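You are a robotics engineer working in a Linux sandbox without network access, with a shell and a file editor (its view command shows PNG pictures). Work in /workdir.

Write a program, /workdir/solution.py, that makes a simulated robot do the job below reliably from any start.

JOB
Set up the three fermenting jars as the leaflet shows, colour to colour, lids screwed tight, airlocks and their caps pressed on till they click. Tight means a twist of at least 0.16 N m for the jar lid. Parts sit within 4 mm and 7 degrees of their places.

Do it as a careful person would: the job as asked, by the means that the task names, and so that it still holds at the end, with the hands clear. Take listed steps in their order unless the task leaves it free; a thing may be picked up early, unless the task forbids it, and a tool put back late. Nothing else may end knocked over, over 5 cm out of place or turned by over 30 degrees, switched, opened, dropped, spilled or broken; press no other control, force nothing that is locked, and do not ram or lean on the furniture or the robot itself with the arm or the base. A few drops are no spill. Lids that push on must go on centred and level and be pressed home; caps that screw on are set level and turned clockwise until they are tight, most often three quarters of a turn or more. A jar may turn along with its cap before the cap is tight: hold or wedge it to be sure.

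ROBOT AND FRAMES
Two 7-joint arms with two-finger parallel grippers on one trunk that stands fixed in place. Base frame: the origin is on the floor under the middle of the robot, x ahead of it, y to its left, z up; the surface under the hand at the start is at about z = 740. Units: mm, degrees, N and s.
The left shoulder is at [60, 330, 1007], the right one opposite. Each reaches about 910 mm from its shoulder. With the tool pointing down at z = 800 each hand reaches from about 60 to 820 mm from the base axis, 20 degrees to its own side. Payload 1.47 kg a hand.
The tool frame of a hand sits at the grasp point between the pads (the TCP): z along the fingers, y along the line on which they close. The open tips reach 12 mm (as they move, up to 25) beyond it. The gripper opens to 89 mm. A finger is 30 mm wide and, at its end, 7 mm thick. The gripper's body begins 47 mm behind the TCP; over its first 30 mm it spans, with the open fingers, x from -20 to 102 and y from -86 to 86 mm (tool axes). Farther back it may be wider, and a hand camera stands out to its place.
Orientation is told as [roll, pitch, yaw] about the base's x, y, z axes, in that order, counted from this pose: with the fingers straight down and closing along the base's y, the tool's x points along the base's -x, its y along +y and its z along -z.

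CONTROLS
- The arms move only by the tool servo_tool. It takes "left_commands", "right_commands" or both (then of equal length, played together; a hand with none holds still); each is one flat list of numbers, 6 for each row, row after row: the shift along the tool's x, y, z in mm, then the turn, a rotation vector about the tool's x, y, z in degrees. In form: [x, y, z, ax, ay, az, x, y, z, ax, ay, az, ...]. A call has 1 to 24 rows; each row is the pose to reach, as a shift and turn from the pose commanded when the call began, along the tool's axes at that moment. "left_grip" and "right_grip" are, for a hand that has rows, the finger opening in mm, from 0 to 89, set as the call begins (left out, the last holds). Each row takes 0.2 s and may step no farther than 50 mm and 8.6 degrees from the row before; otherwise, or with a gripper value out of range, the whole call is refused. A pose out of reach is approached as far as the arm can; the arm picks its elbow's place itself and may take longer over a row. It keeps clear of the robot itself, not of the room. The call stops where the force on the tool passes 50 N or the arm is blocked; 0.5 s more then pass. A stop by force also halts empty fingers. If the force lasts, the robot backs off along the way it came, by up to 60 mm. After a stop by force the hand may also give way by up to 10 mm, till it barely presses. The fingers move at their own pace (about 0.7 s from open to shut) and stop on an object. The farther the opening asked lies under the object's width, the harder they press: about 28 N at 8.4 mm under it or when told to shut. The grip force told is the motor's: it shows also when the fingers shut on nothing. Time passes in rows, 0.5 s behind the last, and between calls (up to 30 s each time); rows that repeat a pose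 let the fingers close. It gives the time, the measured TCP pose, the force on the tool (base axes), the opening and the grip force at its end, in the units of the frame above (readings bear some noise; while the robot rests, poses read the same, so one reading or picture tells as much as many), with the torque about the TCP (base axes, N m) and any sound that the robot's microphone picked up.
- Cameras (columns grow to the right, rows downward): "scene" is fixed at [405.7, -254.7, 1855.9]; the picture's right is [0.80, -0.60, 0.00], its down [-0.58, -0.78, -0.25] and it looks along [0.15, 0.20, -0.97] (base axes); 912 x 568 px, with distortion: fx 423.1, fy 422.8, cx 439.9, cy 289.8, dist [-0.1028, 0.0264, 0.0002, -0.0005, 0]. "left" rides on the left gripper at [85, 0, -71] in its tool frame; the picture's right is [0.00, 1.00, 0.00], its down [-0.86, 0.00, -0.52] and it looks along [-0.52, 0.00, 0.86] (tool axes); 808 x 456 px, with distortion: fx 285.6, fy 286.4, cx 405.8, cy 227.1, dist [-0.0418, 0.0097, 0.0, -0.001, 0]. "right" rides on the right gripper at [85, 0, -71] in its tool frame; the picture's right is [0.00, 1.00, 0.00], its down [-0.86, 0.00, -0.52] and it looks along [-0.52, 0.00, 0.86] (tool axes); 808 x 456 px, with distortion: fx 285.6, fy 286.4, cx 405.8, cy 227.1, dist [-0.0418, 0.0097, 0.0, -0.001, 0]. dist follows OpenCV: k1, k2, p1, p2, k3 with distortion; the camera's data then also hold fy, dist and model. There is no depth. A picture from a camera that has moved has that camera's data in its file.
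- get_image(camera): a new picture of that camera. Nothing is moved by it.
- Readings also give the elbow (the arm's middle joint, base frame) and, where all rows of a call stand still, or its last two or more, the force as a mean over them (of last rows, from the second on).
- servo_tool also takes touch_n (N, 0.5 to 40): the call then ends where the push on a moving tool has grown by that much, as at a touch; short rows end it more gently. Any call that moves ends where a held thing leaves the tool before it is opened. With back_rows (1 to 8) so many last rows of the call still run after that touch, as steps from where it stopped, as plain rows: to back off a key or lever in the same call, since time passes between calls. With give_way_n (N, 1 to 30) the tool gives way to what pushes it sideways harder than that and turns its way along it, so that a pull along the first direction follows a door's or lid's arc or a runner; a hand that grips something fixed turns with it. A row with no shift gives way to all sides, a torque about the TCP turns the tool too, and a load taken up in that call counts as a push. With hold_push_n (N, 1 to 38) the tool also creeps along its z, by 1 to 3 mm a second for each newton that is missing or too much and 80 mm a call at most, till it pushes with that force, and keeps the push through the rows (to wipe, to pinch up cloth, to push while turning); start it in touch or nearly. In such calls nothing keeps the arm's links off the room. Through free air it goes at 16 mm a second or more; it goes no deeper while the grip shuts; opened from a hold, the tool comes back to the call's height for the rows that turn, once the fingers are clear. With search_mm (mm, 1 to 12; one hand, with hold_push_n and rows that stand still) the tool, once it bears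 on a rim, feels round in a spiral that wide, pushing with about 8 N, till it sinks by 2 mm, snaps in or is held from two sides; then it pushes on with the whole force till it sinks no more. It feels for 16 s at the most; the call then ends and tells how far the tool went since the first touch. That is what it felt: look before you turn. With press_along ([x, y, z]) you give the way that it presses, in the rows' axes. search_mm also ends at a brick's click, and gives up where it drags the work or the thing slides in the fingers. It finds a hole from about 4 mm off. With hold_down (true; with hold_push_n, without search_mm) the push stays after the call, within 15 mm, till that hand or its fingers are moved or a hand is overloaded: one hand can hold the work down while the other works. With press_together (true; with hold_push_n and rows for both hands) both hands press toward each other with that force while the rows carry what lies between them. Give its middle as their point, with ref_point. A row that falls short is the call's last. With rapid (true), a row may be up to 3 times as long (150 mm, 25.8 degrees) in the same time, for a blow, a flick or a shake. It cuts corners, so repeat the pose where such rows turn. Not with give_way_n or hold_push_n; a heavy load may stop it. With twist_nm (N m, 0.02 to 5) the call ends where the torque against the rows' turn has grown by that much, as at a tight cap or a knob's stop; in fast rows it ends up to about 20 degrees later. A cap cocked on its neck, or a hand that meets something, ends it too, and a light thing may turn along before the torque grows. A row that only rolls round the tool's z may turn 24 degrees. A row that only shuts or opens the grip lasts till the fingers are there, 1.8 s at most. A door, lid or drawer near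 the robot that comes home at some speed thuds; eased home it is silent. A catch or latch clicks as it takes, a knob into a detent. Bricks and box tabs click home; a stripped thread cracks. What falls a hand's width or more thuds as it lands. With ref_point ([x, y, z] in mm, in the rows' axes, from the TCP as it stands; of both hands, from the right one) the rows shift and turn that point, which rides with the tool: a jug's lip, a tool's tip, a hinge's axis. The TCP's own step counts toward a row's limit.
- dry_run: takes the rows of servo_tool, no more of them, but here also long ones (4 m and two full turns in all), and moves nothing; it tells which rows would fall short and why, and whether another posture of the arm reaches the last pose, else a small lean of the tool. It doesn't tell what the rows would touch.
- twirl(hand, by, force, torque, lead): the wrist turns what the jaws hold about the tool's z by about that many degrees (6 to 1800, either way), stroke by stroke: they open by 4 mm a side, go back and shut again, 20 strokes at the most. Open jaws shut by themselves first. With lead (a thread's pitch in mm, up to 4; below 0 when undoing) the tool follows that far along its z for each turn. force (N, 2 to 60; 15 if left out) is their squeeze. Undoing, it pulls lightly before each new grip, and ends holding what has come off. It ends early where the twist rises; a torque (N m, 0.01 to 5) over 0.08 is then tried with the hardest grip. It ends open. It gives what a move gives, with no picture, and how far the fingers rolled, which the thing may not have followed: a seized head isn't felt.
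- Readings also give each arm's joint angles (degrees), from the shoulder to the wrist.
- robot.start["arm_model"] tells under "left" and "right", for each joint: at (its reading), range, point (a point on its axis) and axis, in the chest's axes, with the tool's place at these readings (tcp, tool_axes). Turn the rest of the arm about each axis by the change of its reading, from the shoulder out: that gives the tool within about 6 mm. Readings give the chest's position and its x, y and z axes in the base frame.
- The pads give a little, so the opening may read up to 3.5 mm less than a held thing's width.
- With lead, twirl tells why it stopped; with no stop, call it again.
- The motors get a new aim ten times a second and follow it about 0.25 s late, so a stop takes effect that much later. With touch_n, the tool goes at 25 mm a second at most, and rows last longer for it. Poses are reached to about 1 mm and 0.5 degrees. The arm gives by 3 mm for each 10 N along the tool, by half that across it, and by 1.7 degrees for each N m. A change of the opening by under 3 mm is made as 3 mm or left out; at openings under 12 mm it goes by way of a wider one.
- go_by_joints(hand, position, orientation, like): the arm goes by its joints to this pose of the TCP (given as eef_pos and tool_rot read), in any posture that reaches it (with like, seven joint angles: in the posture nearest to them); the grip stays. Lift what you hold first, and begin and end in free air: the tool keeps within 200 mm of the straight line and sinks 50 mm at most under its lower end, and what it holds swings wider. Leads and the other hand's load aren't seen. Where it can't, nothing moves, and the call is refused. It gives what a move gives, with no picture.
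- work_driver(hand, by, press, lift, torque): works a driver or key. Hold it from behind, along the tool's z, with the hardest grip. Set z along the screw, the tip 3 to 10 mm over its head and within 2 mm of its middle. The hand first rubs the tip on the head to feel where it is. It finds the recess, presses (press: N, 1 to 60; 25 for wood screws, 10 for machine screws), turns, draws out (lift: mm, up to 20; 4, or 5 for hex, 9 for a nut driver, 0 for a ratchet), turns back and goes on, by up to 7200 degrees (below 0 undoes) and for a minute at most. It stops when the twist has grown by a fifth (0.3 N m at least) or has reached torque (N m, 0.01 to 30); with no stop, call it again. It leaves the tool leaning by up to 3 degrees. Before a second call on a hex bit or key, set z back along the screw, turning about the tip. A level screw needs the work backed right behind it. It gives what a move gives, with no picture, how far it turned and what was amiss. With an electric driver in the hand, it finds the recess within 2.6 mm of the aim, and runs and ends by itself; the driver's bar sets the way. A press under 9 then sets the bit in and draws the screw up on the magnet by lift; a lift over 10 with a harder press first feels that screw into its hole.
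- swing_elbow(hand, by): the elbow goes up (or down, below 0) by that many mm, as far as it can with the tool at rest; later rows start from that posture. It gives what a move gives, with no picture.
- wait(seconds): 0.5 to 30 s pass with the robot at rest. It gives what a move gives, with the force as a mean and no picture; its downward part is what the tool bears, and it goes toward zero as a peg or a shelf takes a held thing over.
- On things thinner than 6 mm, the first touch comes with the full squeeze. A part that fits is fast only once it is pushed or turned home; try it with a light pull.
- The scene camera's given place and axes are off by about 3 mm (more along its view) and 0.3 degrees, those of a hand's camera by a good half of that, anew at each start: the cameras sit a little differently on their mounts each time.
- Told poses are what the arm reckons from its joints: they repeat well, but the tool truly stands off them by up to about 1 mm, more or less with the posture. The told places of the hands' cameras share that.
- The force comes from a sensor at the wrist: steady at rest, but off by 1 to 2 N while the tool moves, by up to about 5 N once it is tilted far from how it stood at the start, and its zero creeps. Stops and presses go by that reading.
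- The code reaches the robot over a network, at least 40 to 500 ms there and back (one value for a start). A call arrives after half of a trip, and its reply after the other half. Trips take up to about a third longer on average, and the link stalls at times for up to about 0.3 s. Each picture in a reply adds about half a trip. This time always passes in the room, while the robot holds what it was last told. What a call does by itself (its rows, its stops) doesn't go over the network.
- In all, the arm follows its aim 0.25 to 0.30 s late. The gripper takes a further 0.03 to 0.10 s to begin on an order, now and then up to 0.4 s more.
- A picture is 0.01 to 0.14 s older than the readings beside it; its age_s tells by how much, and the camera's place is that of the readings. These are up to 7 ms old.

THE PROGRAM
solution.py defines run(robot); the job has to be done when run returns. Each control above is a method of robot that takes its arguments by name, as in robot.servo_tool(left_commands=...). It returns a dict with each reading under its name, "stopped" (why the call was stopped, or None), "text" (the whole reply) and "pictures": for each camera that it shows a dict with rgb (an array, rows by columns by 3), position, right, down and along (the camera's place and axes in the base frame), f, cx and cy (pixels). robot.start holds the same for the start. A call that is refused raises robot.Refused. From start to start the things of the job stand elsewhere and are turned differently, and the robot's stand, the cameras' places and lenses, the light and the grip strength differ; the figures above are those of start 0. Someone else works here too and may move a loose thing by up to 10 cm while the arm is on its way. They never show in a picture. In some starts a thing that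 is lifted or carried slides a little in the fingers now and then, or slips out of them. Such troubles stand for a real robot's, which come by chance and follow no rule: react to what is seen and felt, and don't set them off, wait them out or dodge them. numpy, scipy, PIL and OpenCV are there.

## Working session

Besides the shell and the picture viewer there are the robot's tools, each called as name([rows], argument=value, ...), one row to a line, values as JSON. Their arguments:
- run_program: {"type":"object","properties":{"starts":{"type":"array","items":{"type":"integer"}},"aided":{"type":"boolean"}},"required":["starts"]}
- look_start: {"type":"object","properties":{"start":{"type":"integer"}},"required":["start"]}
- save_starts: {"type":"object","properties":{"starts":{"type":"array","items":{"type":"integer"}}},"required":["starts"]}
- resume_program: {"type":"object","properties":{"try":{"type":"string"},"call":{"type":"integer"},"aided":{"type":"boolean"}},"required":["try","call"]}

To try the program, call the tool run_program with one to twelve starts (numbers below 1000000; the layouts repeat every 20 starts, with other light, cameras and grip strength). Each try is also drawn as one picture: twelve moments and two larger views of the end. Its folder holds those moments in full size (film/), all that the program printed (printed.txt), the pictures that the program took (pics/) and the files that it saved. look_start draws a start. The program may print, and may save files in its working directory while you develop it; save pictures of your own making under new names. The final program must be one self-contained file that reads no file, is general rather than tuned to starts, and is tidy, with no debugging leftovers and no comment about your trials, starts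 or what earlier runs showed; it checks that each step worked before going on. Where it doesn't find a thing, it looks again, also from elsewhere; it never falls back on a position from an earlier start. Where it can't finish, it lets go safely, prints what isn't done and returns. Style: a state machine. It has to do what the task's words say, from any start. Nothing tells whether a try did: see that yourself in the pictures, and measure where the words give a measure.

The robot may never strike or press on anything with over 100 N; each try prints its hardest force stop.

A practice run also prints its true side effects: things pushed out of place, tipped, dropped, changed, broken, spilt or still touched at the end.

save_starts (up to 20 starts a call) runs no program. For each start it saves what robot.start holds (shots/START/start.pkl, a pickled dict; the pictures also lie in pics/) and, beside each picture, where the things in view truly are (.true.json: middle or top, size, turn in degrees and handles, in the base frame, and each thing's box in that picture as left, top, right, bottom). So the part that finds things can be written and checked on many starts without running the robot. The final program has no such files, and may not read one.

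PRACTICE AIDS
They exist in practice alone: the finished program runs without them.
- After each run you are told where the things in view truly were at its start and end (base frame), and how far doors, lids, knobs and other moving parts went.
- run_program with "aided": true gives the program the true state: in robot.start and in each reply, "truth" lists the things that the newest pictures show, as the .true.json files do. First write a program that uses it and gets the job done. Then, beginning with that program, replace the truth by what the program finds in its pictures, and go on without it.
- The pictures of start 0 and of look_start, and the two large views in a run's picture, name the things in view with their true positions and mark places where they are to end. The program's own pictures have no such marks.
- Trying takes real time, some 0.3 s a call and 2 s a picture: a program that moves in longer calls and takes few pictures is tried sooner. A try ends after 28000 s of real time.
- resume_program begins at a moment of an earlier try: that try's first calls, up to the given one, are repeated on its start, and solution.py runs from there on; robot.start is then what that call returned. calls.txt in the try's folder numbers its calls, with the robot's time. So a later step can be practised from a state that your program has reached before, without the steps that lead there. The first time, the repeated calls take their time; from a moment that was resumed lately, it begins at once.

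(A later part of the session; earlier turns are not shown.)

```bash
cd /workdir; cat src/e_arm.py src/f_plan.py
```

```text
# ---------------------------------------------------------------- an arm

FLANGE, WRIST_OFFSET, ARM_LENGTH = 247.0, 76.0, 648.5
PLAIN_POSTURE = [0, -5, 0, 115, 0, 70, 0]
IN_HAND = np.array([3, 0.3, 3, 0.4, 4, 0.4])
BODY = np.vstack([skin(piece, 16) for piece in BODY_PIECES]
                 + [dots(46, -back, 12) for back in range(160, 300, 22)])


@cache
def hand_points(opening):
    return np.vstack([BODY, *(skin(piece, 8) for piece in finger_pieces(opening))])


def placed(frames, points):
    """The points as each of the frames carries them (frames x points x 3)."""
    frames = np.asarray(frames)
    return points @ frames[..., :3, :3].swapaxes(-1, -2) + frames[..., None, :3, 3]


def line(start, end, step, sweep=None):
    """Poses from one to another, a step apart at most, turning by the sweep about the vertical."""
    (yaw, lean), (end_yaw, end_lean) = yaw_and_lean(start[:3, :3]), yaw_and_lean(end[:3, :3])
    sweep = wrap(end_yaw - yaw) if sweep is None else sweep
    shift = end[:3, 3] - start[:3, 3]
    count = int(1 + max(norm(shift) / step, np.hypot(sweep, norm(end_lean - lean)) / 7.5))
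    return [pose(start[:3, 3] + share * shift,
                 tool_axes(yaw + share * sweep, lean + share * (end_lean - lean)))
            for share in np.arange(1, count + 1) / count]


class Linkage:
    """The joints of an arm: what it reaches, and how it will move to get there."""

    def __init__(self, start, side):
        model = start["arm_model"][side]
        chest = pose(start["chest position"], orthogonal(np.transpose(start["chest axes"])))
        self.sign = 1 if side == "left" else -1
        self.places = apply(chest, model["point"])
        self.axes = unit(np.array(model["axis"]) @ chest[:3, :3].T)
        self.tool = chest @ pose(model["tcp"], orthogonal(np.transpose(model["tool_axes"])))
        self.readings, self.limits = np.array(model["at"]), np.array(model["range"]).T
        self.shoulder = self.places[0]

    def to_flange(self, frames):
        return frames[..., :3, 3] - FLANGE * frames[..., :3, 2] - self.shoulder

    def spare_reach(self, frames):
        span = self.to_flange(frames)
        along = np.sum(span * frames[..., :3, 2], -1)
        across = np.sqrt(np.sum(span ** 2, -1) - along ** 2)
        return ARM_LENGTH - np.hypot(along, across - WRIST_OFFSET)

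    def twist(self, frames):
        """About how far the wrist is turned from the middle of its range."""
        x, z = frames[..., :3, 0], frames[..., :3, 2]
        level = x - (z - UP) * (x[..., 2] / (z[..., 2] - 1 - 1e-9))[..., None]
        return wrap(heading(level) - heading(self.to_flange(frames)))

    def within_reach(self, frame):
        inward = -unit(self.to_flange(frame) * (1, 1, 0))
        while self.spare_reach(frame) < 1:
            frame = shifted(frame, inward)
        return frame

    def untwisted(self, frame, limit=135):
        twist = self.twist(frame)
        return pose(frame[:3, 3], turn(UP * (np.clip(twist, -limit, limit) - twist)) @ frame[:3, :3])

    def chain(self, joints):
        """The tool's pose, and the places and the axes of the joints, at given readings."""
        axes, shift, places, directions = np.eye(3), np.zeros(3), [], []
        turns = turn(self.axes * (joints - self.readings)[:, None])
        for place, axis, own in zip(self.places, self.axes, turns):
            places.append(axes @ place + shift)
            directions.append(axes @ axis)
            axes = axes @ own
            shift = places[-1] - axes @ place
        return pose(shift, axes) @ self.tool, np.array(places), np.array(directions)

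    def elbow_swing(self, places):
        """The elbow's angle from its highest place, the way it swings, and its radius."""
        span = unit(places[4] - self.shoulder)
        out = places[3] - self.shoulder
        out = out - span * (out @ span)
        top = unit(UP - span * span[2])
        angle = np.degrees(np.arctan2(np.cross(out, top) @ span, out @ top))
        return angle, unit(np.cross(span, out)), norm(out)

    def follow(self, joints, goal, plain):
        """The joints after the least motion to a pose nearby, kept to the plain posture or not."""
        for _ in range(3):
            tool, places, axes = self.chain(joints)
            effects = np.vstack([np.cross(axes, tool[:3, 3] - places).T, 300 * axes.T,
                                 30 * plain * np.eye(7)[2]])
            errors = np.r_[goal[:3, 3] - tool[:3, 3],
                           300 * np.radians(turn_vector(goal[:3, :3] @ tool[:3, :3].T)),
                           30 * plain * np.radians(np.clip(-joints[2], -4, 4))]
            damped = effects @ effects.T + 15 ** 2 * np.eye(7)
            joints = joints + np.degrees(effects.T @ np.linalg.solve(damped, errors))
        return joints

    def forearm(self, joints):
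        """The middles of balls, 50 mm in radius, that cover the wrist and the forearm."""
        _, places, axes = self.chain(joints)
        along = unit(places[3] - places[4])
        along = axes[4] * np.sign(axes[4] @ along)
        return [places[4] + back * along + aside * axes[5]
                for back in range(0, 340, 55) for aside in (-45, 0, 45)]


class Arm:
    """An arm with its hand and camera, and what the hand holds."""

    def __init__(self, robot, side, world):
        self.robot, self.side, self.world = robot, side, world
        self.linkage, self.camera = Linkage(robot.start, side), Camera()
        self.sign = self.linkage.sign
        self.load = self.hold = None
        self.width, self.clicked = 0.0, False
        self.read(robot.start)
        self.aim = self.at

    def read(self, reply):
        side = self.side
        axes = Rotation.from_euler("xyz", reply[side + "_tool_rot"], degrees=True).as_matrix()
        self.at = pose(reply[side + "_eef_pos"], axes @ TOOL_DOWN)
        self.joints = np.array(reply[side + "_joint angles"])
        self.opening, self.force = reply[side + "_opening"], np.array(reply[side + "_wrist_force"])
        self.clicked |= any(word in str(reply.get("heard")) for word in ("snap", "click"))
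        if self.load:
            self.load.pose = self.at @ self.hold
        return reply

    def servo(self, frames, grip=None, **options):
        """Plays poses as rows. Tells why it was stopped, if it was."""
        rows = np.concatenate([step_between(self.aim, frame) for frame in frames])
        options[self.side + "_commands"] = rows.tolist()
        if grip is not None:
            options[self.side + "_grip"] = float(np.clip(grip, 0, 89))
        stopped = self.read(self.robot.servo_tool(**options))["stopped"]
        self.aim = self.at if stopped else frames[-1]
        return stopped

    def move(self, frames, grip=None):
        """Follows poses through free air, and keeps the elbow up and away from the room."""
        while frames:
            self.raise_elbow()
            rows = frames[:self.safe_rows(frames[:22])]
            frames = frames[len(rows):]
            stopped = self.servo(rows + rows[-1:] * (0 if frames else 2), grip)
            if stopped or norm(self.at[:3, 3] - self.aim[:3, 3]) > (15 if frames else 5):
                self.aim = self.at
                raise Trouble(f"the {self.side} arm did not get there ({stopped})")

    def raise_elbow(self):
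        places = self.linkage.chain(self.joints)[1]
        angle, _, radius = self.linkage.elbow_swing(places)
        if abs(angle) > 30 or self.sign * places[3, 1] > 410:
            drop = radius * (1 - np.cos(np.radians(angle)))
            self.read(self.robot.swing_elbow(hand=self.side, by=float(drop + 10)))

    def safe_rows(self, frames):
        joints = self.joints
        for count, frame in enumerate(frames):
            joints = self.linkage.follow(joints, frame, plain=False)
            places = self.linkage.chain(joints)[1]
            if count and (abs(self.linkage.elbow_swing(places)[0]) > 45
                          or self.sign * places[3, 1] > 450):
                return count
        return len(frames)

    def outline(self):
        """Points all over the hand and its load, in the tool's frame."""
        points = hand_points(round(self.opening))
        return np.vstack([points, apply(self.hold, self.load.shape.points)]) if self.load else points

    def route(self, goal, step=40.0):
        """Poses that lead up, across above everything, and down to the goal."""
        linkage, start = self.linkage, self.aim
        wrist = self.sign * self.joints[6]
        sweep = (linkage.twist(goal) - wrist - wrap(linkage.twist(start) - wrist)
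                 + heading(linkage.to_flange(goal)) - heading(linkage.to_flange(start)))
        ends = [start, goal]
        while True:
            across = [linkage.within_reach(frame) for frame in [ends[0], *line(*ends, step, sweep)]]
            points = placed(across, self.outline()[::3]).reshape(-1, 3)
            lack = np.max(self.world.roof(points, self.load) - points[:, 2])
            if lack < 2:
                break
            level = min(end[2, 3] for end in ends) + min(lack, 25)
            ends = [shifted(end, UP * max(level - end[2, 3], 0)) for end in ends]
        corners = [start, *map(linkage.within_reach, line(start, ends[0], step)), *across,
                   *map(linkage.within_reach, line(ends[1], goal, step)), goal]
        return [frame for here, there in zip(corners, corners[1:])
                if np.abs(here - there).max() > 1e-3 for frame in line(here, there, 48)] or [goal]

    def reaches(self, goal):
        """Whether the joints allow the way to a pose, with the forearm clear of things."""
        joints, balls = self.joints, []
        for frame in self.route(goal):
            joints = self.linkage.follow(joints, frame, plain=True)
            miss = step_between(self.linkage.chain(joints)[0], frame)
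            low, high = self.linkage.limits
            if norm(miss) > 8 or np.any(joints < low + 8) or np.any(joints > high - 12) or joints[5] < 10:
                return False
            balls += self.linkage.forearm(joints)
        balls = np.array(balls)
        return balls[:, 2].min() > TABLE + 55 and all(
            thing.distance(balls).min() > 50 for thing in self.world.known(self.load))

    def go(self, goal, grip=None):
        self.move(self.route(goal, 32.0 if self.load else 45.0), grip)

    def step_to(self, goal, grip=None):
        self.move(line(self.aim, goal, 25), grip)

    def rise(self, by):
        self.move([self.linkage.within_reach(frame)
                   for frame in line(self.aim, shifted(self.aim, UP * by), 20)])

    def lower(self, goal, force, step=4.0):
        """Goes straight down to a pose, or till it touches with a force. Tells whether it did."""
        self.aim = self.at
        depth = self.at[2, 3] - goal[2, 3]
        frames = line(shifted(goal, UP * depth), goal, max(step, depth / 21))
        stopped = self.servo(frames + frames[-1:], touch_n=force)
        if stopped and "as much as was asked" in stopped:
            self.aim = shifted(goal, UP * (self.at[2, 3] - goal[2, 3]))
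        elif stopped:
            raise Trouble(f"the {self.side} hand was stopped ({stopped})")
        return bool(stopped)

    def press(self, force):
        """Presses straight down, more firmly each time, till something clicks."""
        goal = shifted(self.aim, -21 * UP)
        for share in (0.65, 1.0):
            if not self.clicked:
                self.lower(goal, share * force, step=1.0)

    def twirl(self, by, torque):
        """Turns what is between the fingers clockwise. Tells whether it ended at the torque."""
        reply = self.read(self.robot.twirl(hand=self.side, by=by, force=25, torque=torque, lead=3))
        self.aim = self.at
        return "torque asked" in str(reply["stopped"])

        self.servo([self.aim] * 2, opening)

    def take(self, part, grip, width):
        self.width = width
        self.set_grip(width - 10)
        if not self.holds():
            raise Trouble(f"the fingers missed the {part.name}")
        self.load, self.hold = part, inverse(grip)

    def holds(self):
        return max(self.width - 5, 1.2) < self.opening < self.width + 3.5

    def let_go(self):
        self.load = None
        self.set_grip(self.opening + 9)

    def check_load(self, shot):
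        """Finds how the load sits in the fingers, where it may have slid or turned."""
        part, axes = self.load, self.at[:3, :3]
        if not self.holds():
            raise Trouble(f"the {part.name} has left the fingers")
        slides = np.array([(x, 0, z) for x in np.arange(-9, 9.1, 1.5) for z in np.arange(-6, 12.1, 1.5)])
        pads, angles = self.at @ pose(15 * UP), np.arange(-16, 17, 4)
        frames = [nudged(pads, (0, 0, 0, 0, angle, 0)) @ inverse(pads) @ part.pose for angle in angles]
        table = np.array([scores([shot], part.shape, frame, (), slides @ axes.T) for frame in frames])
        table -= 0.006 * norm(slides) + 0.004 * np.abs(angles)[:, None]
        angle, slide = np.unravel_index(table.argmax(), table.shape)
        part.pose = shifted(frames[angle], axes @ slides[slide])
        adjust([(part, [shot], IN_HAND)], (), axes=axes)
        part.score = scores([shot], part.shape, part.pose, ())[0]
        self.hold = inverse(self.at) @ part.pose

    def look(self):
        self.aim = self.at
        picture = self.robot.get_image(camera=self.side)["pictures"][self.side]
        return Shot(picture, self.camera, self.opening)

    def view(self, point, yaw=None):
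        """Takes a picture with the tool pointing down, at a point or as near above it as is safe."""
        yaw = yaw_and_lean(self.aim[:3, :3])[0] if yaw is None else yaw
        frame = self.linkage.untwisted(self.linkage.within_reach(pose(point, tool_axes(yaw))))
        points = apply(frame, self.outline())
        lack = np.max(self.world.roof(points, self.load) - points[:, 2], initial=0)
        self.go(self.linkage.within_reach(shifted(frame, UP * lack)))
        return self.look()

    def views_around(self, point, height):
        """Pictures of a place from three sides."""
        ahead = heading(point - self.linkage.shoulder) + 180
        return [self.view(np.r_[point[:2], TABLE + height], ahead + twist) for twist in (-120, 0, 120)]

    def straighten(self):
        """Brings the arm back to the plain posture, with its elbow over the line to the hand."""
        place = [480, 280 * self.sign, 1070]
        self.go(pose(place, tool_axes(180)))
        with suppress(self.robot.Refused):
            self.read(self.robot.go_by_joints(hand=self.side, position=place, orientation=[0, 0, 180],
                                              like=PLAIN_POSTURE))
        self.aim = self.at

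    def park(self):
        goal = pose((470, 460 * self.sign, 1010), tool_axes(180 + 18 * self.sign))
        if norm(self.aim[:3, 3] - goal[:3, 3]) > 20:
            if abs(self.joints[2]) > 55:
                self.straighten()
            self.go(goal)


# ---------------------------------------------------------------- grips and plans

TILTS = (0, 15, -15, 30, -30, 45, -45, 55)
HOVER = 65.0
RELAY_COST = 3.0


def grips(width, height, tilts=TILTS, depth=0.0, aside=10.0):
    """Poses of the tool in a part's frame, with the fingers shut to a width across its axis.

    The axis meets the pads at the given height and depth from their tips. With no depth, that is
    the height of the fingers' lowest corner, and tilted fingers reach aside of the axis.
    """
    frames = []
    for tilt in tilts:
        axes, off = turn((0, tilt, 0)) @ TOOL_DOWN, 0 if depth else aside * np.clip(tilt / 20, -1, 1)
        lift = 0 if depth else (15 - abs(off)) * abs(np.sin(np.radians(tilt)))
        frames.append(pose(UP * (height + lift) - axes @ (-off, 0, fingertip(width) - depth), axes))
    return np.array(frames)


@dataclass(frozen=True, eq=False)
class Fitting:
    """How a part is held and how it goes into its place. Heights count from that place."""

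    width: float
    grips: np.ndarray
    entry: float            # where it begins to go in
    seated: float           # below which it is in
    drop: float = 0.0       # where the fingers meet the rim and let it slide down
    touch: float = 5.0      # the force that tells that it is down
    push: float = 0.0       # the force with which it may be pressed home while it is held
    screws: bool = False
    top: float = 0.0        # where fingers press on it, if it has to click


JAR_FITTING = Fitting(55.4, grips(55.4, 48, depth=12), entry=18, seated=6, touch=6)
WEIGHT_FITTING = Fitting(13.8, grips(13.8, 15.5), entry=28.5, seated=19, drop=16.5, touch=4)
LID_FITTING = Fitting(52, grips(52, 2.5), entry=12.5, seated=9, screws=True)
CUP_FITTING = Fitting(33.6, grips(33.6, 49, (-45, -60, -35, -90, -105, 90, 105, 120, 135), depth=6),
                      entry=9.5, seated=4.5, push=38, top=71.8)
BELL_FITTING = Fitting(18.8, grips(18.8, 22), entry=42, seated=27, drop=23, touch=4)
CAP_FITTING = Fitting(39.4, grips(39.4, 2.5), entry=9, seated=5.5, touch=12, top=11.5)
SLATE_FITTING = Fitting(5.7, grips(5.7, 47, depth=10), entry=20, seated=8)
TAMPER_FITTING = Fitting(24, grips(24, 107, depth=10), entry=20, seated=8)


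def nearest_stance(shape, frame, near):
    """A frame, turned about its z to lie nearest to another while the shape looks the same."""
    axes = (inverse(frame) @ near)[:3, :3]
    yaw = heading((turn(swing(axes[:, 2], UP)) @ axes)[:, 0])
    return frame @ upright(0, round(yaw / shape.period) * shape.period if shape.period else yaw)


# Tool poses (grips x turns of the part), and what each would cost each arm.
Options = namedtuple("Options", "frames costs")
Choice = namedtuple("Choice", "cost arm grip frames")


class Planner:
    """Chooses arms and grips that are within reach and clear of everything."""

    def __init__(self, world, arms):
        self.world, self.arms = world, arms

    def room(self, frames, opening, besides):
        """How far the hand stays from things at each pose; below zero if it meets table or wall."""
        points = placed(frames, hand_points(round(opening)))
        (_, back), (right, left) = self.world.table
        inside = ((points[..., 2].min(1) > TABLE + 1.5) & (points[..., 0].max(1) < back)
                  & (points[..., 1].min(1) > right - 60) & (points[..., 1].max(1) < left + 60))
        room = np.full(len(frames), -1.0)
        if inside.any():
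            room[inside] = self.world.clearance(points[inside], *besides)
        return room

    def options(self, part, frame, grips, opening, above, *besides):
        """The ways to hold a part at a frame, with the hand free to rise from there."""
        turns = np.array([upright(0, yaw) for yaw in range(0, 360, part.shape.period or 15)])
        frames = (frame @ turns)[None] @ grips[:, None]
        raised = upright(UP * above) @ frames
        lean = angle_between(frames[..., :3, 2], -UP)
        costs = []
        for arm in self.arms:
            spare = np.minimum(arm.linkage.spare_reach(frames), arm.linkage.spare_reach(raised))
            twist = np.abs(arm.linkage.twist(frames))
            across = -np.minimum(arm.sign * frames[..., 1, 3],
                                 arm.sign * (frames[..., 1, 3] - FLANGE * frames[..., 1, 2]))
            able = ((spare > 2) & (twist < 152) & (across < 310) & (lean < 62)
                    & (np.abs(frames[..., 2, 1]) < 0.3))
            cost = ((lean / 38) ** 2 + 4 * frames[..., 2, 1] ** 2 + 0.4 * (twist / 150) ** 4
                    + 0.7 * np.exp(-spare.clip(0) / 15) + across.clip(0) / 400)
            costs.append(np.where(able, cost, np.inf))
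        costs = np.array(costs)
        able = np.isfinite(costs).any(0)
        if able.any():
            room = self.room(frames[able], opening, (part, *besides))
            costs[:, able] += np.where(room > 2.5, 3 * np.exp(-room / 5), np.inf)
        return Options(frames, costs)

    def taking(self, part, frame, fitting):
        return self.options(part, frame, fitting.grips, fitting.width + 14, 40)

    def leaving(self, part, frame, fitting, grips, support):
        return self.options(part, shifted(frame, UP * fitting.drop), grips, fitting.width + 8,
                            fitting.entry - fitting.drop + 12, support)

    @staticmethod
    def least_costs(*ends):
        return sum(end.costs.min(2) for end in ends)

    def choose(self, *ends, only=None, rather=None):
        """The cheapest arm and grip that serve all ends and that the joints allow."""
        for _ in range(40):
            totals = self.least_costs(*ends)
            totals[[only not in (None, arm) for arm in self.arms]] = np.inf
            totals[[rather is arm for arm in self.arms]] -= 0.4
            side, grip = np.unravel_index(totals.argmin(), totals.shape)
            if np.isinf(totals[side, grip]):
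                break
            arm, turns = self.arms[side], [end.costs[side, grip].argmin() for end in ends]
            frames = [end.frames[grip, index] for end, index in zip(ends, turns)]
            for end, index, frame in zip(ends, turns, frames):
                if not arm.reaches(frame):
                    end.costs[side, grip, index] = np.inf
                    break
            else:
                return Choice(totals[side, grip], arm, grip, frames)
        return None

    def free_spots(self, part, count=8):
        """Places in easy reach with the most bare table around them."""
        places = table_grid((380, 661), (-400, 401), 20).reshape(-1, 3)
        free = np.min([thing.distance(places + 8 * UP) for thing in self.world.known(part)], 0)
        spots = []
        while len(spots) < count and free.max() > part.shape.size + 12:
            spots.append(places[free.argmax()])
            free[norm(places - spots[-1]) < 100] = 0
        return spots

    def spot_frames(self, part):
        rest = part.shape.rests[0]
        return [upright(spot, yaw) @ rest for spot in self.free_spots(part)
                for yaw in resting_turns(part.shape, rest, 22)]

    def resting_place(self, arm):
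        """A pose on a free spot in which an arm can leave its load."""
        grip = inverse(arm.hold)[None]
        for frame in self.spot_frames(arm.load):
            choice = self.choose(self.options(arm.load, frame, grip, arm.opening + 9, 30), only=arm)
            if choice:
                return choice.frames[0] @ arm.hold
        raise Trouble(f"there is no room to leave the {arm.load.name}")

    def plan(self, part, fitting, goal, support):
        """The first move on a part's way to its goal, and the spot where it ends if not there."""
        start = self.taking(part, part.pose, fitting)
        end = self.leaving(part, goal, fitting, fitting.grips, support)
        best, spot = self.choose(start, end), None
        limit = (best.cost if best else np.inf) - RELAY_COST
        if self.least_costs(start).min() + self.least_costs(end).min() < limit:
            stops = [self.taking(part, frame, fitting) for frame in self.spot_frames(part)]
            costs = [self.least_costs(start, stop).min() + self.least_costs(stop, end).min()
                     for stop in stops]
            for index in np.argsort(costs)[:8]:
                stop = stops[index]
                first = self.choose(start, stop) if costs[index] < limit else None
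                second = first and self.choose(stop, end)
                if second and first.cost + second.cost < limit:
                    limit = first.cost + second.cost
                    best = first._replace(cost=limit + RELAY_COST)
                    spot = first.frames[1] @ inverse(fitting.grips[first.grip])
        return best, spot
```

```bash
cd /workdir; cat src/g_job.py dev/footer.py dev/vis.py
```

```text
# ---------------------------------------------------------------- the job

SURVEY = ((680, 380, 90), (620, 100, 90), (600, 70, 270), (680, 390, 270), (450, 290, 180))
TIGHT = 0.24
PATIENCE = 10


@dataclass(eq=False)
class Task:
    """One of some like parts is to go to a place on a support, after an earlier task."""

    parts: list
    support: Thing
    offset: tuple
    fitting: Fitting
    after: "Task" = None
    part: Thing = None
    placed: bool = False
    fast: bool = False
    done: bool = False
    misses: int = 0
    searches: int = 0
    troubles: int = 0

    @property
    def goal(self):
        return self.support.pose @ pose(self.offset)

    @property
    def open(self):
        return not self.done and self.troubles < PATIENCE and (self.after is None or self.after.done)


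def leaflet_steps(world):
    """The tasks, step by step as the leaflet orders them."""
    columns = []
    for colour, jar, lid, cup, cap in zip(COLOURS, world.jars, world.lids, world.cups, world.caps):
        column = [Task([jar], world.stand, (POCKETS[colour], 0, 12), JAR_FITTING),
                  Task(world.weights, jar, (0, 0, 47.5), WEIGHT_FITTING),
                  Task([lid], jar, (0, 0, 63.5), LID_FITTING),
                  Task([cup], lid, (0, 0, 13.5), CUP_FITTING),
                  Task(world.bells, cup, (0, 0, 30), BELL_FITTING),
                  Task([cap], cup, (0, 0, 63), CAP_FITTING)]
        for earlier, later in zip(column, column[1:]):
            later.after = earlier
        columns.append(column)
    return [*zip(*columns), [Task([world.slate], world.stand, (SLOT, 0, 10), SLATE_FITTING)],
            [Task([world.tamper], world.stand, (HOLE, 0, 10), TAMPER_FITTING)]]


class Job:
    """The state machine. Each state does one thing, checks it and returns the next state."""

    def __init__(self, robot):
        self.robot, self.world = robot, World()
        self.arms = [Arm(robot, side, self.world) for side in ("left", "right")]
        self.planner = Planner(self.world, self.arms)
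        self.steps = leaflet_steps(self.world)
        self.arm, self.task = self.arms[0], None
        self.choice = self.spot = self.last_seen = None
        self.surveys = 0

    def run(self):
        state = self.survey
        while state:
            try:
                state = state()
            except (Trouble, self.robot.Refused) as trouble:
                print("Trouble:", trouble)
                state = self.after_trouble(state)

    def after_trouble(self, state):
        if state == self.finish:
            return self.report
        if self.task is None:
            return self.survey if self.surveys < 4 else self.finish
        self.task.troubles += 1
        return self.recover if self.task.troubles < PATIENCE + 3 else self.finish

    def use(self, arm):
        """Gives an arm the table to itself."""
        for other in self.arms:
            if other is not arm:
                other.park()
        if abs(arm.joints[2]) > 65 and not arm.load:
            arm.straighten()
        self.arm = arm
        return arm

    def scan(self):
        """Pictures of the whole table, from other places each time."""
        shift, shots = 45 * towards(140 * self.surveys) * (self.surveys > 0) + (0, -30, 0), []
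        self.surveys += 1
        for arm in self.arms:
            self.use(arm).set_grip(89)
            shots += [arm.view(shift * (0.5, 1, 0) + (x, y * arm.sign, 1000), yaw * arm.sign)
                      for x, y, yaw in SURVEY]
        return shots

    # States that find things.

    def survey(self):
        world = self.world
        for arm in self.arms:
            arm.straighten()
        shots = self.scan()
        world.table = Chart(shots, world.table, []).table_area()
        world.seek_all(shots)
        if world.stand.pose is None:
            raise Trouble("the stand is not to be seen")
        for arm in self.arms[::-1]:
            shots += self.use(arm).views_around(world.stand.middle, 160)
            world.calibrate([shot for shot in shots if shot.camera is arm.camera])
        world.seek_all(shots)
        return self.choose

    def search(self):
        """Looks for a missing part near its last place, and after that all over the table."""
        self.task.searches += 1
        if self.task.searches > 3:
            self.task.troubles = PATIENCE
        elif self.last_seen is None:
            self.world.seek_all(self.scan())
        else:
            arm = min(self.arms, key=lambda arm: norm(self.last_seen - arm.linkage.shoulder))
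            self.use(arm).set_grip(89)
            self.world.seek_all(arm.views_around(self.last_seen, 220))
        self.last_seen = None
        return self.choose

    def lose(self, part):
        self.last_seen, part.pose = part.middle, None

    # States that bring a part to its place.

    def choose(self):
        """Takes up the next task. Within a step the far pockets come first."""
        for step in self.steps:
            tasks = [task for task in step if task.open]
            if tasks:
                self.task = min(tasks, key=lambda task: (task.troubles // 4, -task.goal[0, 3]))
                return self.fasten if self.task.placed else self.plan
        return self.finish

    def plan(self):
        task, world = self.task, self.world
        parts = [part for part in task.parts if part.pose is not None and part not in world.on_stand]
        if not parts:
            return self.search
        plans = [(*self.planner.plan(part, task.fitting, task.goal, task.support), part) for part in parts]
        plans = [plan for plan in plans if plan[0]]
        if not plans:
            raise Trouble(f"no grip takes the {parts[0].name} to its place")
        self.choice, self.spot, task.part = min(plans, key=lambda plan: plan[0].cost)
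        return self.approach

    def approach(self):
        """Hovers over the part and looks whether it, and what lies around it, has been moved."""
        part, fitting, planned = self.task.part, self.task.fitting, self.choice.frames[0]
        arm, grip = self.use(self.choice.arm), fitting.grips[self.choice.grip]
        arm.go(arm.linkage.within_reach(shifted(planned, UP * HOVER)), fitting.width + 14)
        shot = arm.look()
        if not self.world.follow(part, [shot]):
            self.lose(part)
            raise Trouble(f"the {part.name} is gone")
        self.world.refresh(shot, part)
        frame = nearest_stance(part.shape, part.pose, planned @ inverse(grip)) @ grip
        if (norm(step_between(planned, frame)) > 9
                or self.planner.room([frame], fitting.width + 14, [part])[0] < 1):
            raise Trouble(f"the {part.name}, or something beside it, has been moved")
        self.choice.frames[0] = frame
        return self.grasp

    def grasp(self):
        arm, task, frame = self.arm, self.task, self.choice.frames[0]
        arm.step_to(shifted(frame, UP * 40))
        if arm.lower(frame, 5):
            if arm.at[2, 3] > frame[2, 3] + 2:
                raise Trouble(f"something is in the way of taking the {task.part.name}")
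            arm.rise(2)
        arm.take(task.part, task.fitting.grips[self.choice.grip], task.fitting.width)
        return self.carry if self.spot is None else self.set_down

    def set_down(self):
        """Leaves the part on a free spot, from where a better grip can take it."""
        arm, part = self.arm, self.arm.load
        if self.spot is None:
            self.spot = self.planner.resting_place(arm)
        arm.go(shifted(self.spot @ inverse(arm.hold), UP * 22))
        shot = arm.look()
        arm.check_load(shot)
        self.world.refresh(shot, part)
        frame = nearest_stance(part.shape, self.spot, part.pose) @ inverse(arm.hold)
        arm.step_to(shifted(frame, UP * 10))
        arm.lower(shifted(frame, -6 * UP), 4, step=2)
        arm.let_go()
        part.pose, self.spot = frame @ arm.hold, None
        arm.rise(HOVER)
        return self.choose

    def carry(self):
        arm, task, fitting = self.arm, self.task, self.task.fitting
        end = self.planner.leaving(task.part, task.goal, fitting, inverse(arm.hold)[None], task.support)
        choice = self.planner.choose(end, only=arm)
        if choice is None:
            task.troubles += 1
            return self.set_down
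        arm.go(shifted(choice.frames[0], UP * (fitting.entry - fitting.drop + 12)))
        return self.seat

    def seat(self):
        """Sees how part and place lie to each other, and lowers the part in by touch."""
        arm, task, part, fitting = self.arm, self.task, self.task.part, self.task.fitting
        shot = arm.look()
        arm.check_load(shot)
        if not self.world.locate(task.support, [shot]):
            self.world.follow(self.world.stand, arm.views_around(self.world.stand.middle, 260))
            raise Trouble(f"the place of the {part.name} is not where it was")
        aside = 0.9 * np.sqrt(task.misses // 2 + task.misses) * towards(137 * task.misses)
        frame = shifted(nearest_stance(part.shape, task.goal, part.pose), aside) @ inverse(arm.hold)
        arm.step_to(shifted(frame, UP * (fitting.entry + 5)))
        arm.clicked = False
        arm.lower(shifted(frame, -(3 + fitting.touch / 3) * UP), fitting.touch, step=2)
        if part.pose[2, 3] > task.goal[2, 3] + fitting.seated:
            task.misses += 1
            raise Trouble(f"the {part.name} did not go in")
        if fitting.push:
            arm.press(fitting.push)
        return self.release

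    def release(self):
        arm, task, part = self.arm, self.task, self.task.part
        if task.fitting.drop:
            arm.rise(1.2)
        arm.let_go()
        height = part.pose[2, 3] - task.goal[2, 3] if task.fitting.screws else 0
        part.pose = nearest_stance(part.shape, task.goal, part.pose) @ pose(UP * height)
        self.world.on_stand.append(part)
        task.placed, task.fast = True, arm.clicked
        arm.rise(HOVER)
        return self.fasten

    # States that make a part fast and check it.

    def fasten(self):
        if self.task.fitting.screws and not self.task.fast:
            return self.screw
        return self.press if self.task.fitting.top and not self.task.fast else self.verify

    def hover_over_part(self, grips, opening):
        """Brings a hand over a part on the stand. Gives the pose at which it meets the part."""
        part = self.task.part
        choice = self.planner.choose(self.planner.options(part, part.pose, grips, opening, 12),
                                     rather=self.arm)
        if choice is None:
            raise Trouble(f"no hand gets at the {part.name}")
        arm, grip = self.use(choice.arm), grips[choice.grip]
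        arm.go(arm.linkage.within_reach(shifted(choice.frames[0], UP * 45)), opening)
        if not self.world.locate(part, [arm.look()]):
            self.world.follow(self.world.stand, arm.views_around(self.world.stand.middle, 260))
            raise Trouble(f"the {part.name} is not where it was")
        return nearest_stance(part.shape, part.pose, choice.frames[0] @ inverse(grip)) @ grip

    def screw(self):
        task, fitting = self.task, self.task.fitting
        frame = self.hover_over_part(fitting.grips[:1], fitting.width + 9)
        arm = self.arm
        arm.step_to(shifted(frame, UP * 25))
        if arm.lower(frame, 5) and arm.at[2, 3] > frame[2, 3] + 2:
            raise Trouble(f"something is in the way of turning the {task.part.name}")
        task.fast = arm.twirl(720, TIGHT)
        task.part.pose[2, 3] = task.goal[2, 3]
        arm.rise(HOVER)
        if not task.fast:
            raise Trouble(f"the {task.part.name} is not tight yet")
        return self.verify

    def press(self):
        """Presses the part home from above with the fingertips."""
        task = self.task
        opening = 24 if task.fitting.push else 16
        frame = self.hover_over_part(grips(opening, task.fitting.top, TILTS[:5], aside=15), opening)
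        arm = self.arm
        arm.step_to(shifted(frame, UP * 11))
        arm.clicked = False
        arm.lower(shifted(frame, -4 * UP), 5, step=2)
        arm.press(38)
        task.fast = arm.clicked or task.troubles > 1
        arm.rise(40)
        if not task.fast:
            raise Trouble(f"the {task.part.name} did not click")
        return self.verify

    def verify(self):
        task, part = self.task, self.task.part
        shot = self.arm.view(part.middle + UP * (part.shape.middle[2] + 70))
        self.world.locate(task.support, [shot])
        task.done = True
        return self.choose

    # States that end a trouble, or the job.

    def recover(self):
        arm, task = self.arm, self.task
        arm.read(self.robot.wait(seconds=0.5))
        if arm.load and not arm.holds():
            self.lose(arm.load)
            arm.load = None
        if not arm.load:
            arm.set_grip(max(arm.opening, task.fitting.width + 9))
        arm.rise(25 if arm.load else HOVER)
        if arm.load:
            return self.carry if task.open and self.spot is None else self.set_down
        return self.choose

    def finish(self):
        for arm in (self.arm, *self.arms):
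            arm.park()
        return self.report

    def report(self):
        for task in (task for step in self.steps for task in step if not task.done):
            print(f"Not done: the {task.parts[0].name} for the {task.support.name}.")


def run(robot):
    Job(robot).run()


# ---- development hooks
import pickle, time, traceback
np.set_printoptions(suppress=True, linewidth=200, precision=1)
DEV = dict(job=None, n=0, clock=0, truth=None, state='', skip=SKIP_STEPS)
_read = Arm.read
def read(self, reply):
    _read(self, reply)
    DEV['clock'] = reply.get('clock', 0); DEV['reply'] = reply
    extra = [l[:150] for l in reply['text'].split('\n') if l.startswith(('heard', 'stopped', 'fingers', 'strokes', 'short', 'row', 'note')) and 'as much as was asked' not in l]
    if extra: print('      *', extra)
    return reply
Arm.read = read
def brief(a):
    yaw, lean = yaw_and_lean(a.at[:3, :3])
    return f"{a.side[0]} {a.at[:3,3]} yaw {yaw:.0f} lean {norm(lean):.0f} o {a.opening} j {np.round(a.joints).astype(int).tolist()}"
_look = Arm.look
def look(self):
    shot = _look(self); job = DEV['job']; w = job.world; DEV['n'] += 1
    p = dict(shot.picture); p['rgb'] = cv2.imencode('.png', p['rgb'])[1]
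    task = job.task
    pickle.dump(dict(pic=p, side=self.side, at=self.at, opening=self.opening, error=self.camera.error, colours=self.camera.table_colours[:], state=DEV['state'],
                     poses=[None if t.pose is None else t.pose.copy() for t in w.things], on_stand=[w.things.index(t) for t in w.on_stand], table=w.table,
                     part=w.things.index(task.part) if task and task.part else None, support=w.things.index(task.support) if task else None,
                     hold=self.hold if self.load else None, truth=DEV['truth']), open(f"x{DEV['n']:03d}_{DEV['state']}.pkl", 'wb'))
    return shot
Arm.look = look
def off_truth(t):
    T = DEV['truth']
    if not T or t.pose is None: return ''
    near = min(T, key=lambda q: norm(t.middle - q['centre']))
    return f" true-est {np.array(near['centre']) - t.middle}"
_lower = Arm.lower
def lower(self, goal, force, step=4.0):
    before = self.at[:3, 3] - goal[:3, 3]
    r = _lower(self, goal, force, step); task = DEV['job'].task
    h = f"part-goal {self.load.pose[:3,3] - task.goal[:3,3]}" if self.load else ''
    print(f"      lower {force:.0f} from {before} to {self.at[:3,3] - goal[:3,3]} touch {r} {h} F {self.force} M {DEV['reply'][self.side + '_moment']} o {self.opening}")
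    return r
Arm.lower = lower
_check = Arm.check_load
def check_load(self, shot):
    before = self.hold; _check(self, shot)
    d = np.r_[apply(self.hold, self.load.shape.middle) - apply(before, self.load.shape.middle), turn_vector(self.hold[:3, :3] @ before[:3, :3].T)]
    print(f"      x{DEV['n']} in hand {self.load.name} {d} score {self.load.score:.2f}{off_truth(self.load)}")
Arm.check_load = check_load
_measure = World.measure
def measure(self, thing, shots, *a, **k):
    before = thing.pose; r = _measure(self, thing, shots, *a, **k); task = DEV['job'].task
    if not r or thing in (task.part, task.support, self.stand):
        print(f"      x{DEV['n']} measure {thing.name} {r} {thing.score:.2f} moved {apply(thing.pose, thing.shape.middle) - apply(before, thing.shape.middle)} {turn_vector(thing.pose[:3,:3] @ before[:3,:3].T)}{off_truth(thing)}")
    return r
World.measure = measure
_seek = World.seek
def seek(self, things, *a, **k):
    todo = [t for t in things if t.pose is None]; _seek(self, things, *a, **k)
    if todo: print('      seek', '; '.join(f"{t.name} " + ('-' if t.pose is None else f"{t.middle[:2].round()} {t.score:.2f}") for t in todo))
World.seek = seek
_straighten = Arm.straighten
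def straighten(self):
    j = self.joints; _straighten(self); print('      straighten', j.round(), '->', brief(self))
Arm.straighten = straighten
_raise = Arm.raise_elbow
def raise_elbow(self):
    j = self.joints; _raise(self)
    if j is not self.joints: print('      elbow', j.round(), '->', self.joints.round())
Arm.raise_elbow = raise_elbow
def logged(name):
    old = getattr(Job, name)
    def state(self):
        DEV['job'], DEV['state'] = self, name
        if 'get' not in DEV:
            DEV['get'] = self.robot.get_image
            def get_image(**k):
                r = DEV['get'](**k); DEV['truth'] = r.get('truth'); return r
            self.robot.get_image = get_image
        r = old(self); task = self.task
        if name == 'survey':
            print('table', self.world.table.ravel(), 'cameras', [np.round(a.camera.error, 2).tolist() for a in self.arms], 'missing', [t.name for t in self.world.missing()])
            for step in DEV['skip']:
                for t in self.steps[step]: t.done = True
        if name == 'plan' and r == self.approach:
            c = self.choice
            print(f"== {DEV['clock']:.0f} cpu {time.process_time():.0f} {task.part.name} at {task.part.middle} -> {task.support.name}: {c.arm.side} grip {c.grip} cost {c.cost:.1f} leans {[round(angle_between(f[:3,2], -UP)) for f in c.frames]} psi {[round(c.arm.linkage.twist(f)) for f in c.frames]}" + ('' if self.spot is None else f" VIA {self.spot[:3,3]}"))
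        elif name not in ('choose', 'fasten', 'plan', 'release'):
            print(f"   {DEV['clock']:.0f} {name} {brief(self.arm)}")
        return r
    setattr(Job, name, state)
for name in 'survey search choose plan approach grasp set_down carry seat release fasten screw press verify recover finish'.split():
    logged(name)
import sys,glob,pickle,json,time
sys.path.insert(0,'/workdir/dev')
for f in sorted(glob.glob('/workdir/src/[a-d]_*.py')): exec(compile(open(f).read(),f,'exec'))
from PIL import Image
np.set_printoptions(suppress=True,linewidth=170,precision=2)
def truth(s):
    seen={}
    for c in ('scene','left','right'):
        for t in json.load(open(f'/workdir/shots/{s%20}/pics/000_{c}.true.json'))['things']: seen[(t['name'],tuple(t['centre']))]=t
    return list(seen.values())
def draw(shot,things,s=1,box=None,others=None):
    im=shot.picture['rgb'].copy()
    im[~shot.clear]=im[~shot.clear]//2+np.uint8([60,0,0])
    x0,y0,x1,y1=box or (0,0,808,456)
    im=cv2.resize(im[y0:y1,x0:x1],None,fx=s,fy=s,interpolation=cv2.INTER_CUBIC)
    for t in things:
        L=outline(shot,t.shape,t.pose,[o for o in (others or things) if o is not t])
        for p in L.pixels: cv2.circle(im,tuple((((p-(x0,y0)+0.5)*s-0.5)*16).round().astype(int)),12,(0,255,255),-1,cv2.LINE_AA,4)
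    return im
def crop(shot,t,others,s=4,r=None):
    c=shot.project(t.middle); r=r or int(t.shape.size*286/norm(t.middle-shot.place)*1.3+4)
    x0,y0=int(max(0,c[0]-r)),int(max(0,c[1]-r))
    return draw(shot,[t],s,(x0,y0,min(808,x0+2*r),min(456,y0+2*r)),others)
def grid(ims,cols,out='/tmp/s.png'):
    h=max(i.shape[0] for i in ims); w=max(i.shape[1] for i in ims)
    W=np.zeros((h*((len(ims)+cols-1)//cols),w*cols,3),np.uint8)
    for k,i in enumerate(ims): W[k//cols*h:k//cols*h+i.shape[0],k%cols*w:k%cols*w+i.shape[1]]=i
    Image.fromarray(W).save(out)
def load_survey(s):
    d=pickle.load(open(sorted(glob.glob(f'/workdir/runs/01[01]_start{s}/shots.pkl'))[-1],'rb'))
    cams={'left':Camera(),'right':Camera()}
    return [Shot(q['pic'],cams[q['side']],q['opening']) for q in d['shots'] if q['tag']!='start'],cams
def report(w,s):
    T=truth(s); out=[]
    for t in w.things:
        if t.pose is None: out.append(f'!!{t.name} MISSING'); continue
        c=t.middle; near=min(T,key=lambda q:norm(c[:2]-q['centre'][:2])); d=norm(c[:2]-near['centre'][:2])
        out.append(f"{t.name}:{getattr(t,'score',0):.2f}"+(f"/{d:.1f}" if d<25 else f"@{c[0]:.0f},{c[1]:.0f}"))
    for q in T:
        if min(norm(t.middle[:2]-q['centre'][:2]) for t in w.known())>4: out.append(f"!!unmatched {q['name']} {q['centre']}")
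    print(s,' '.join(out))
```

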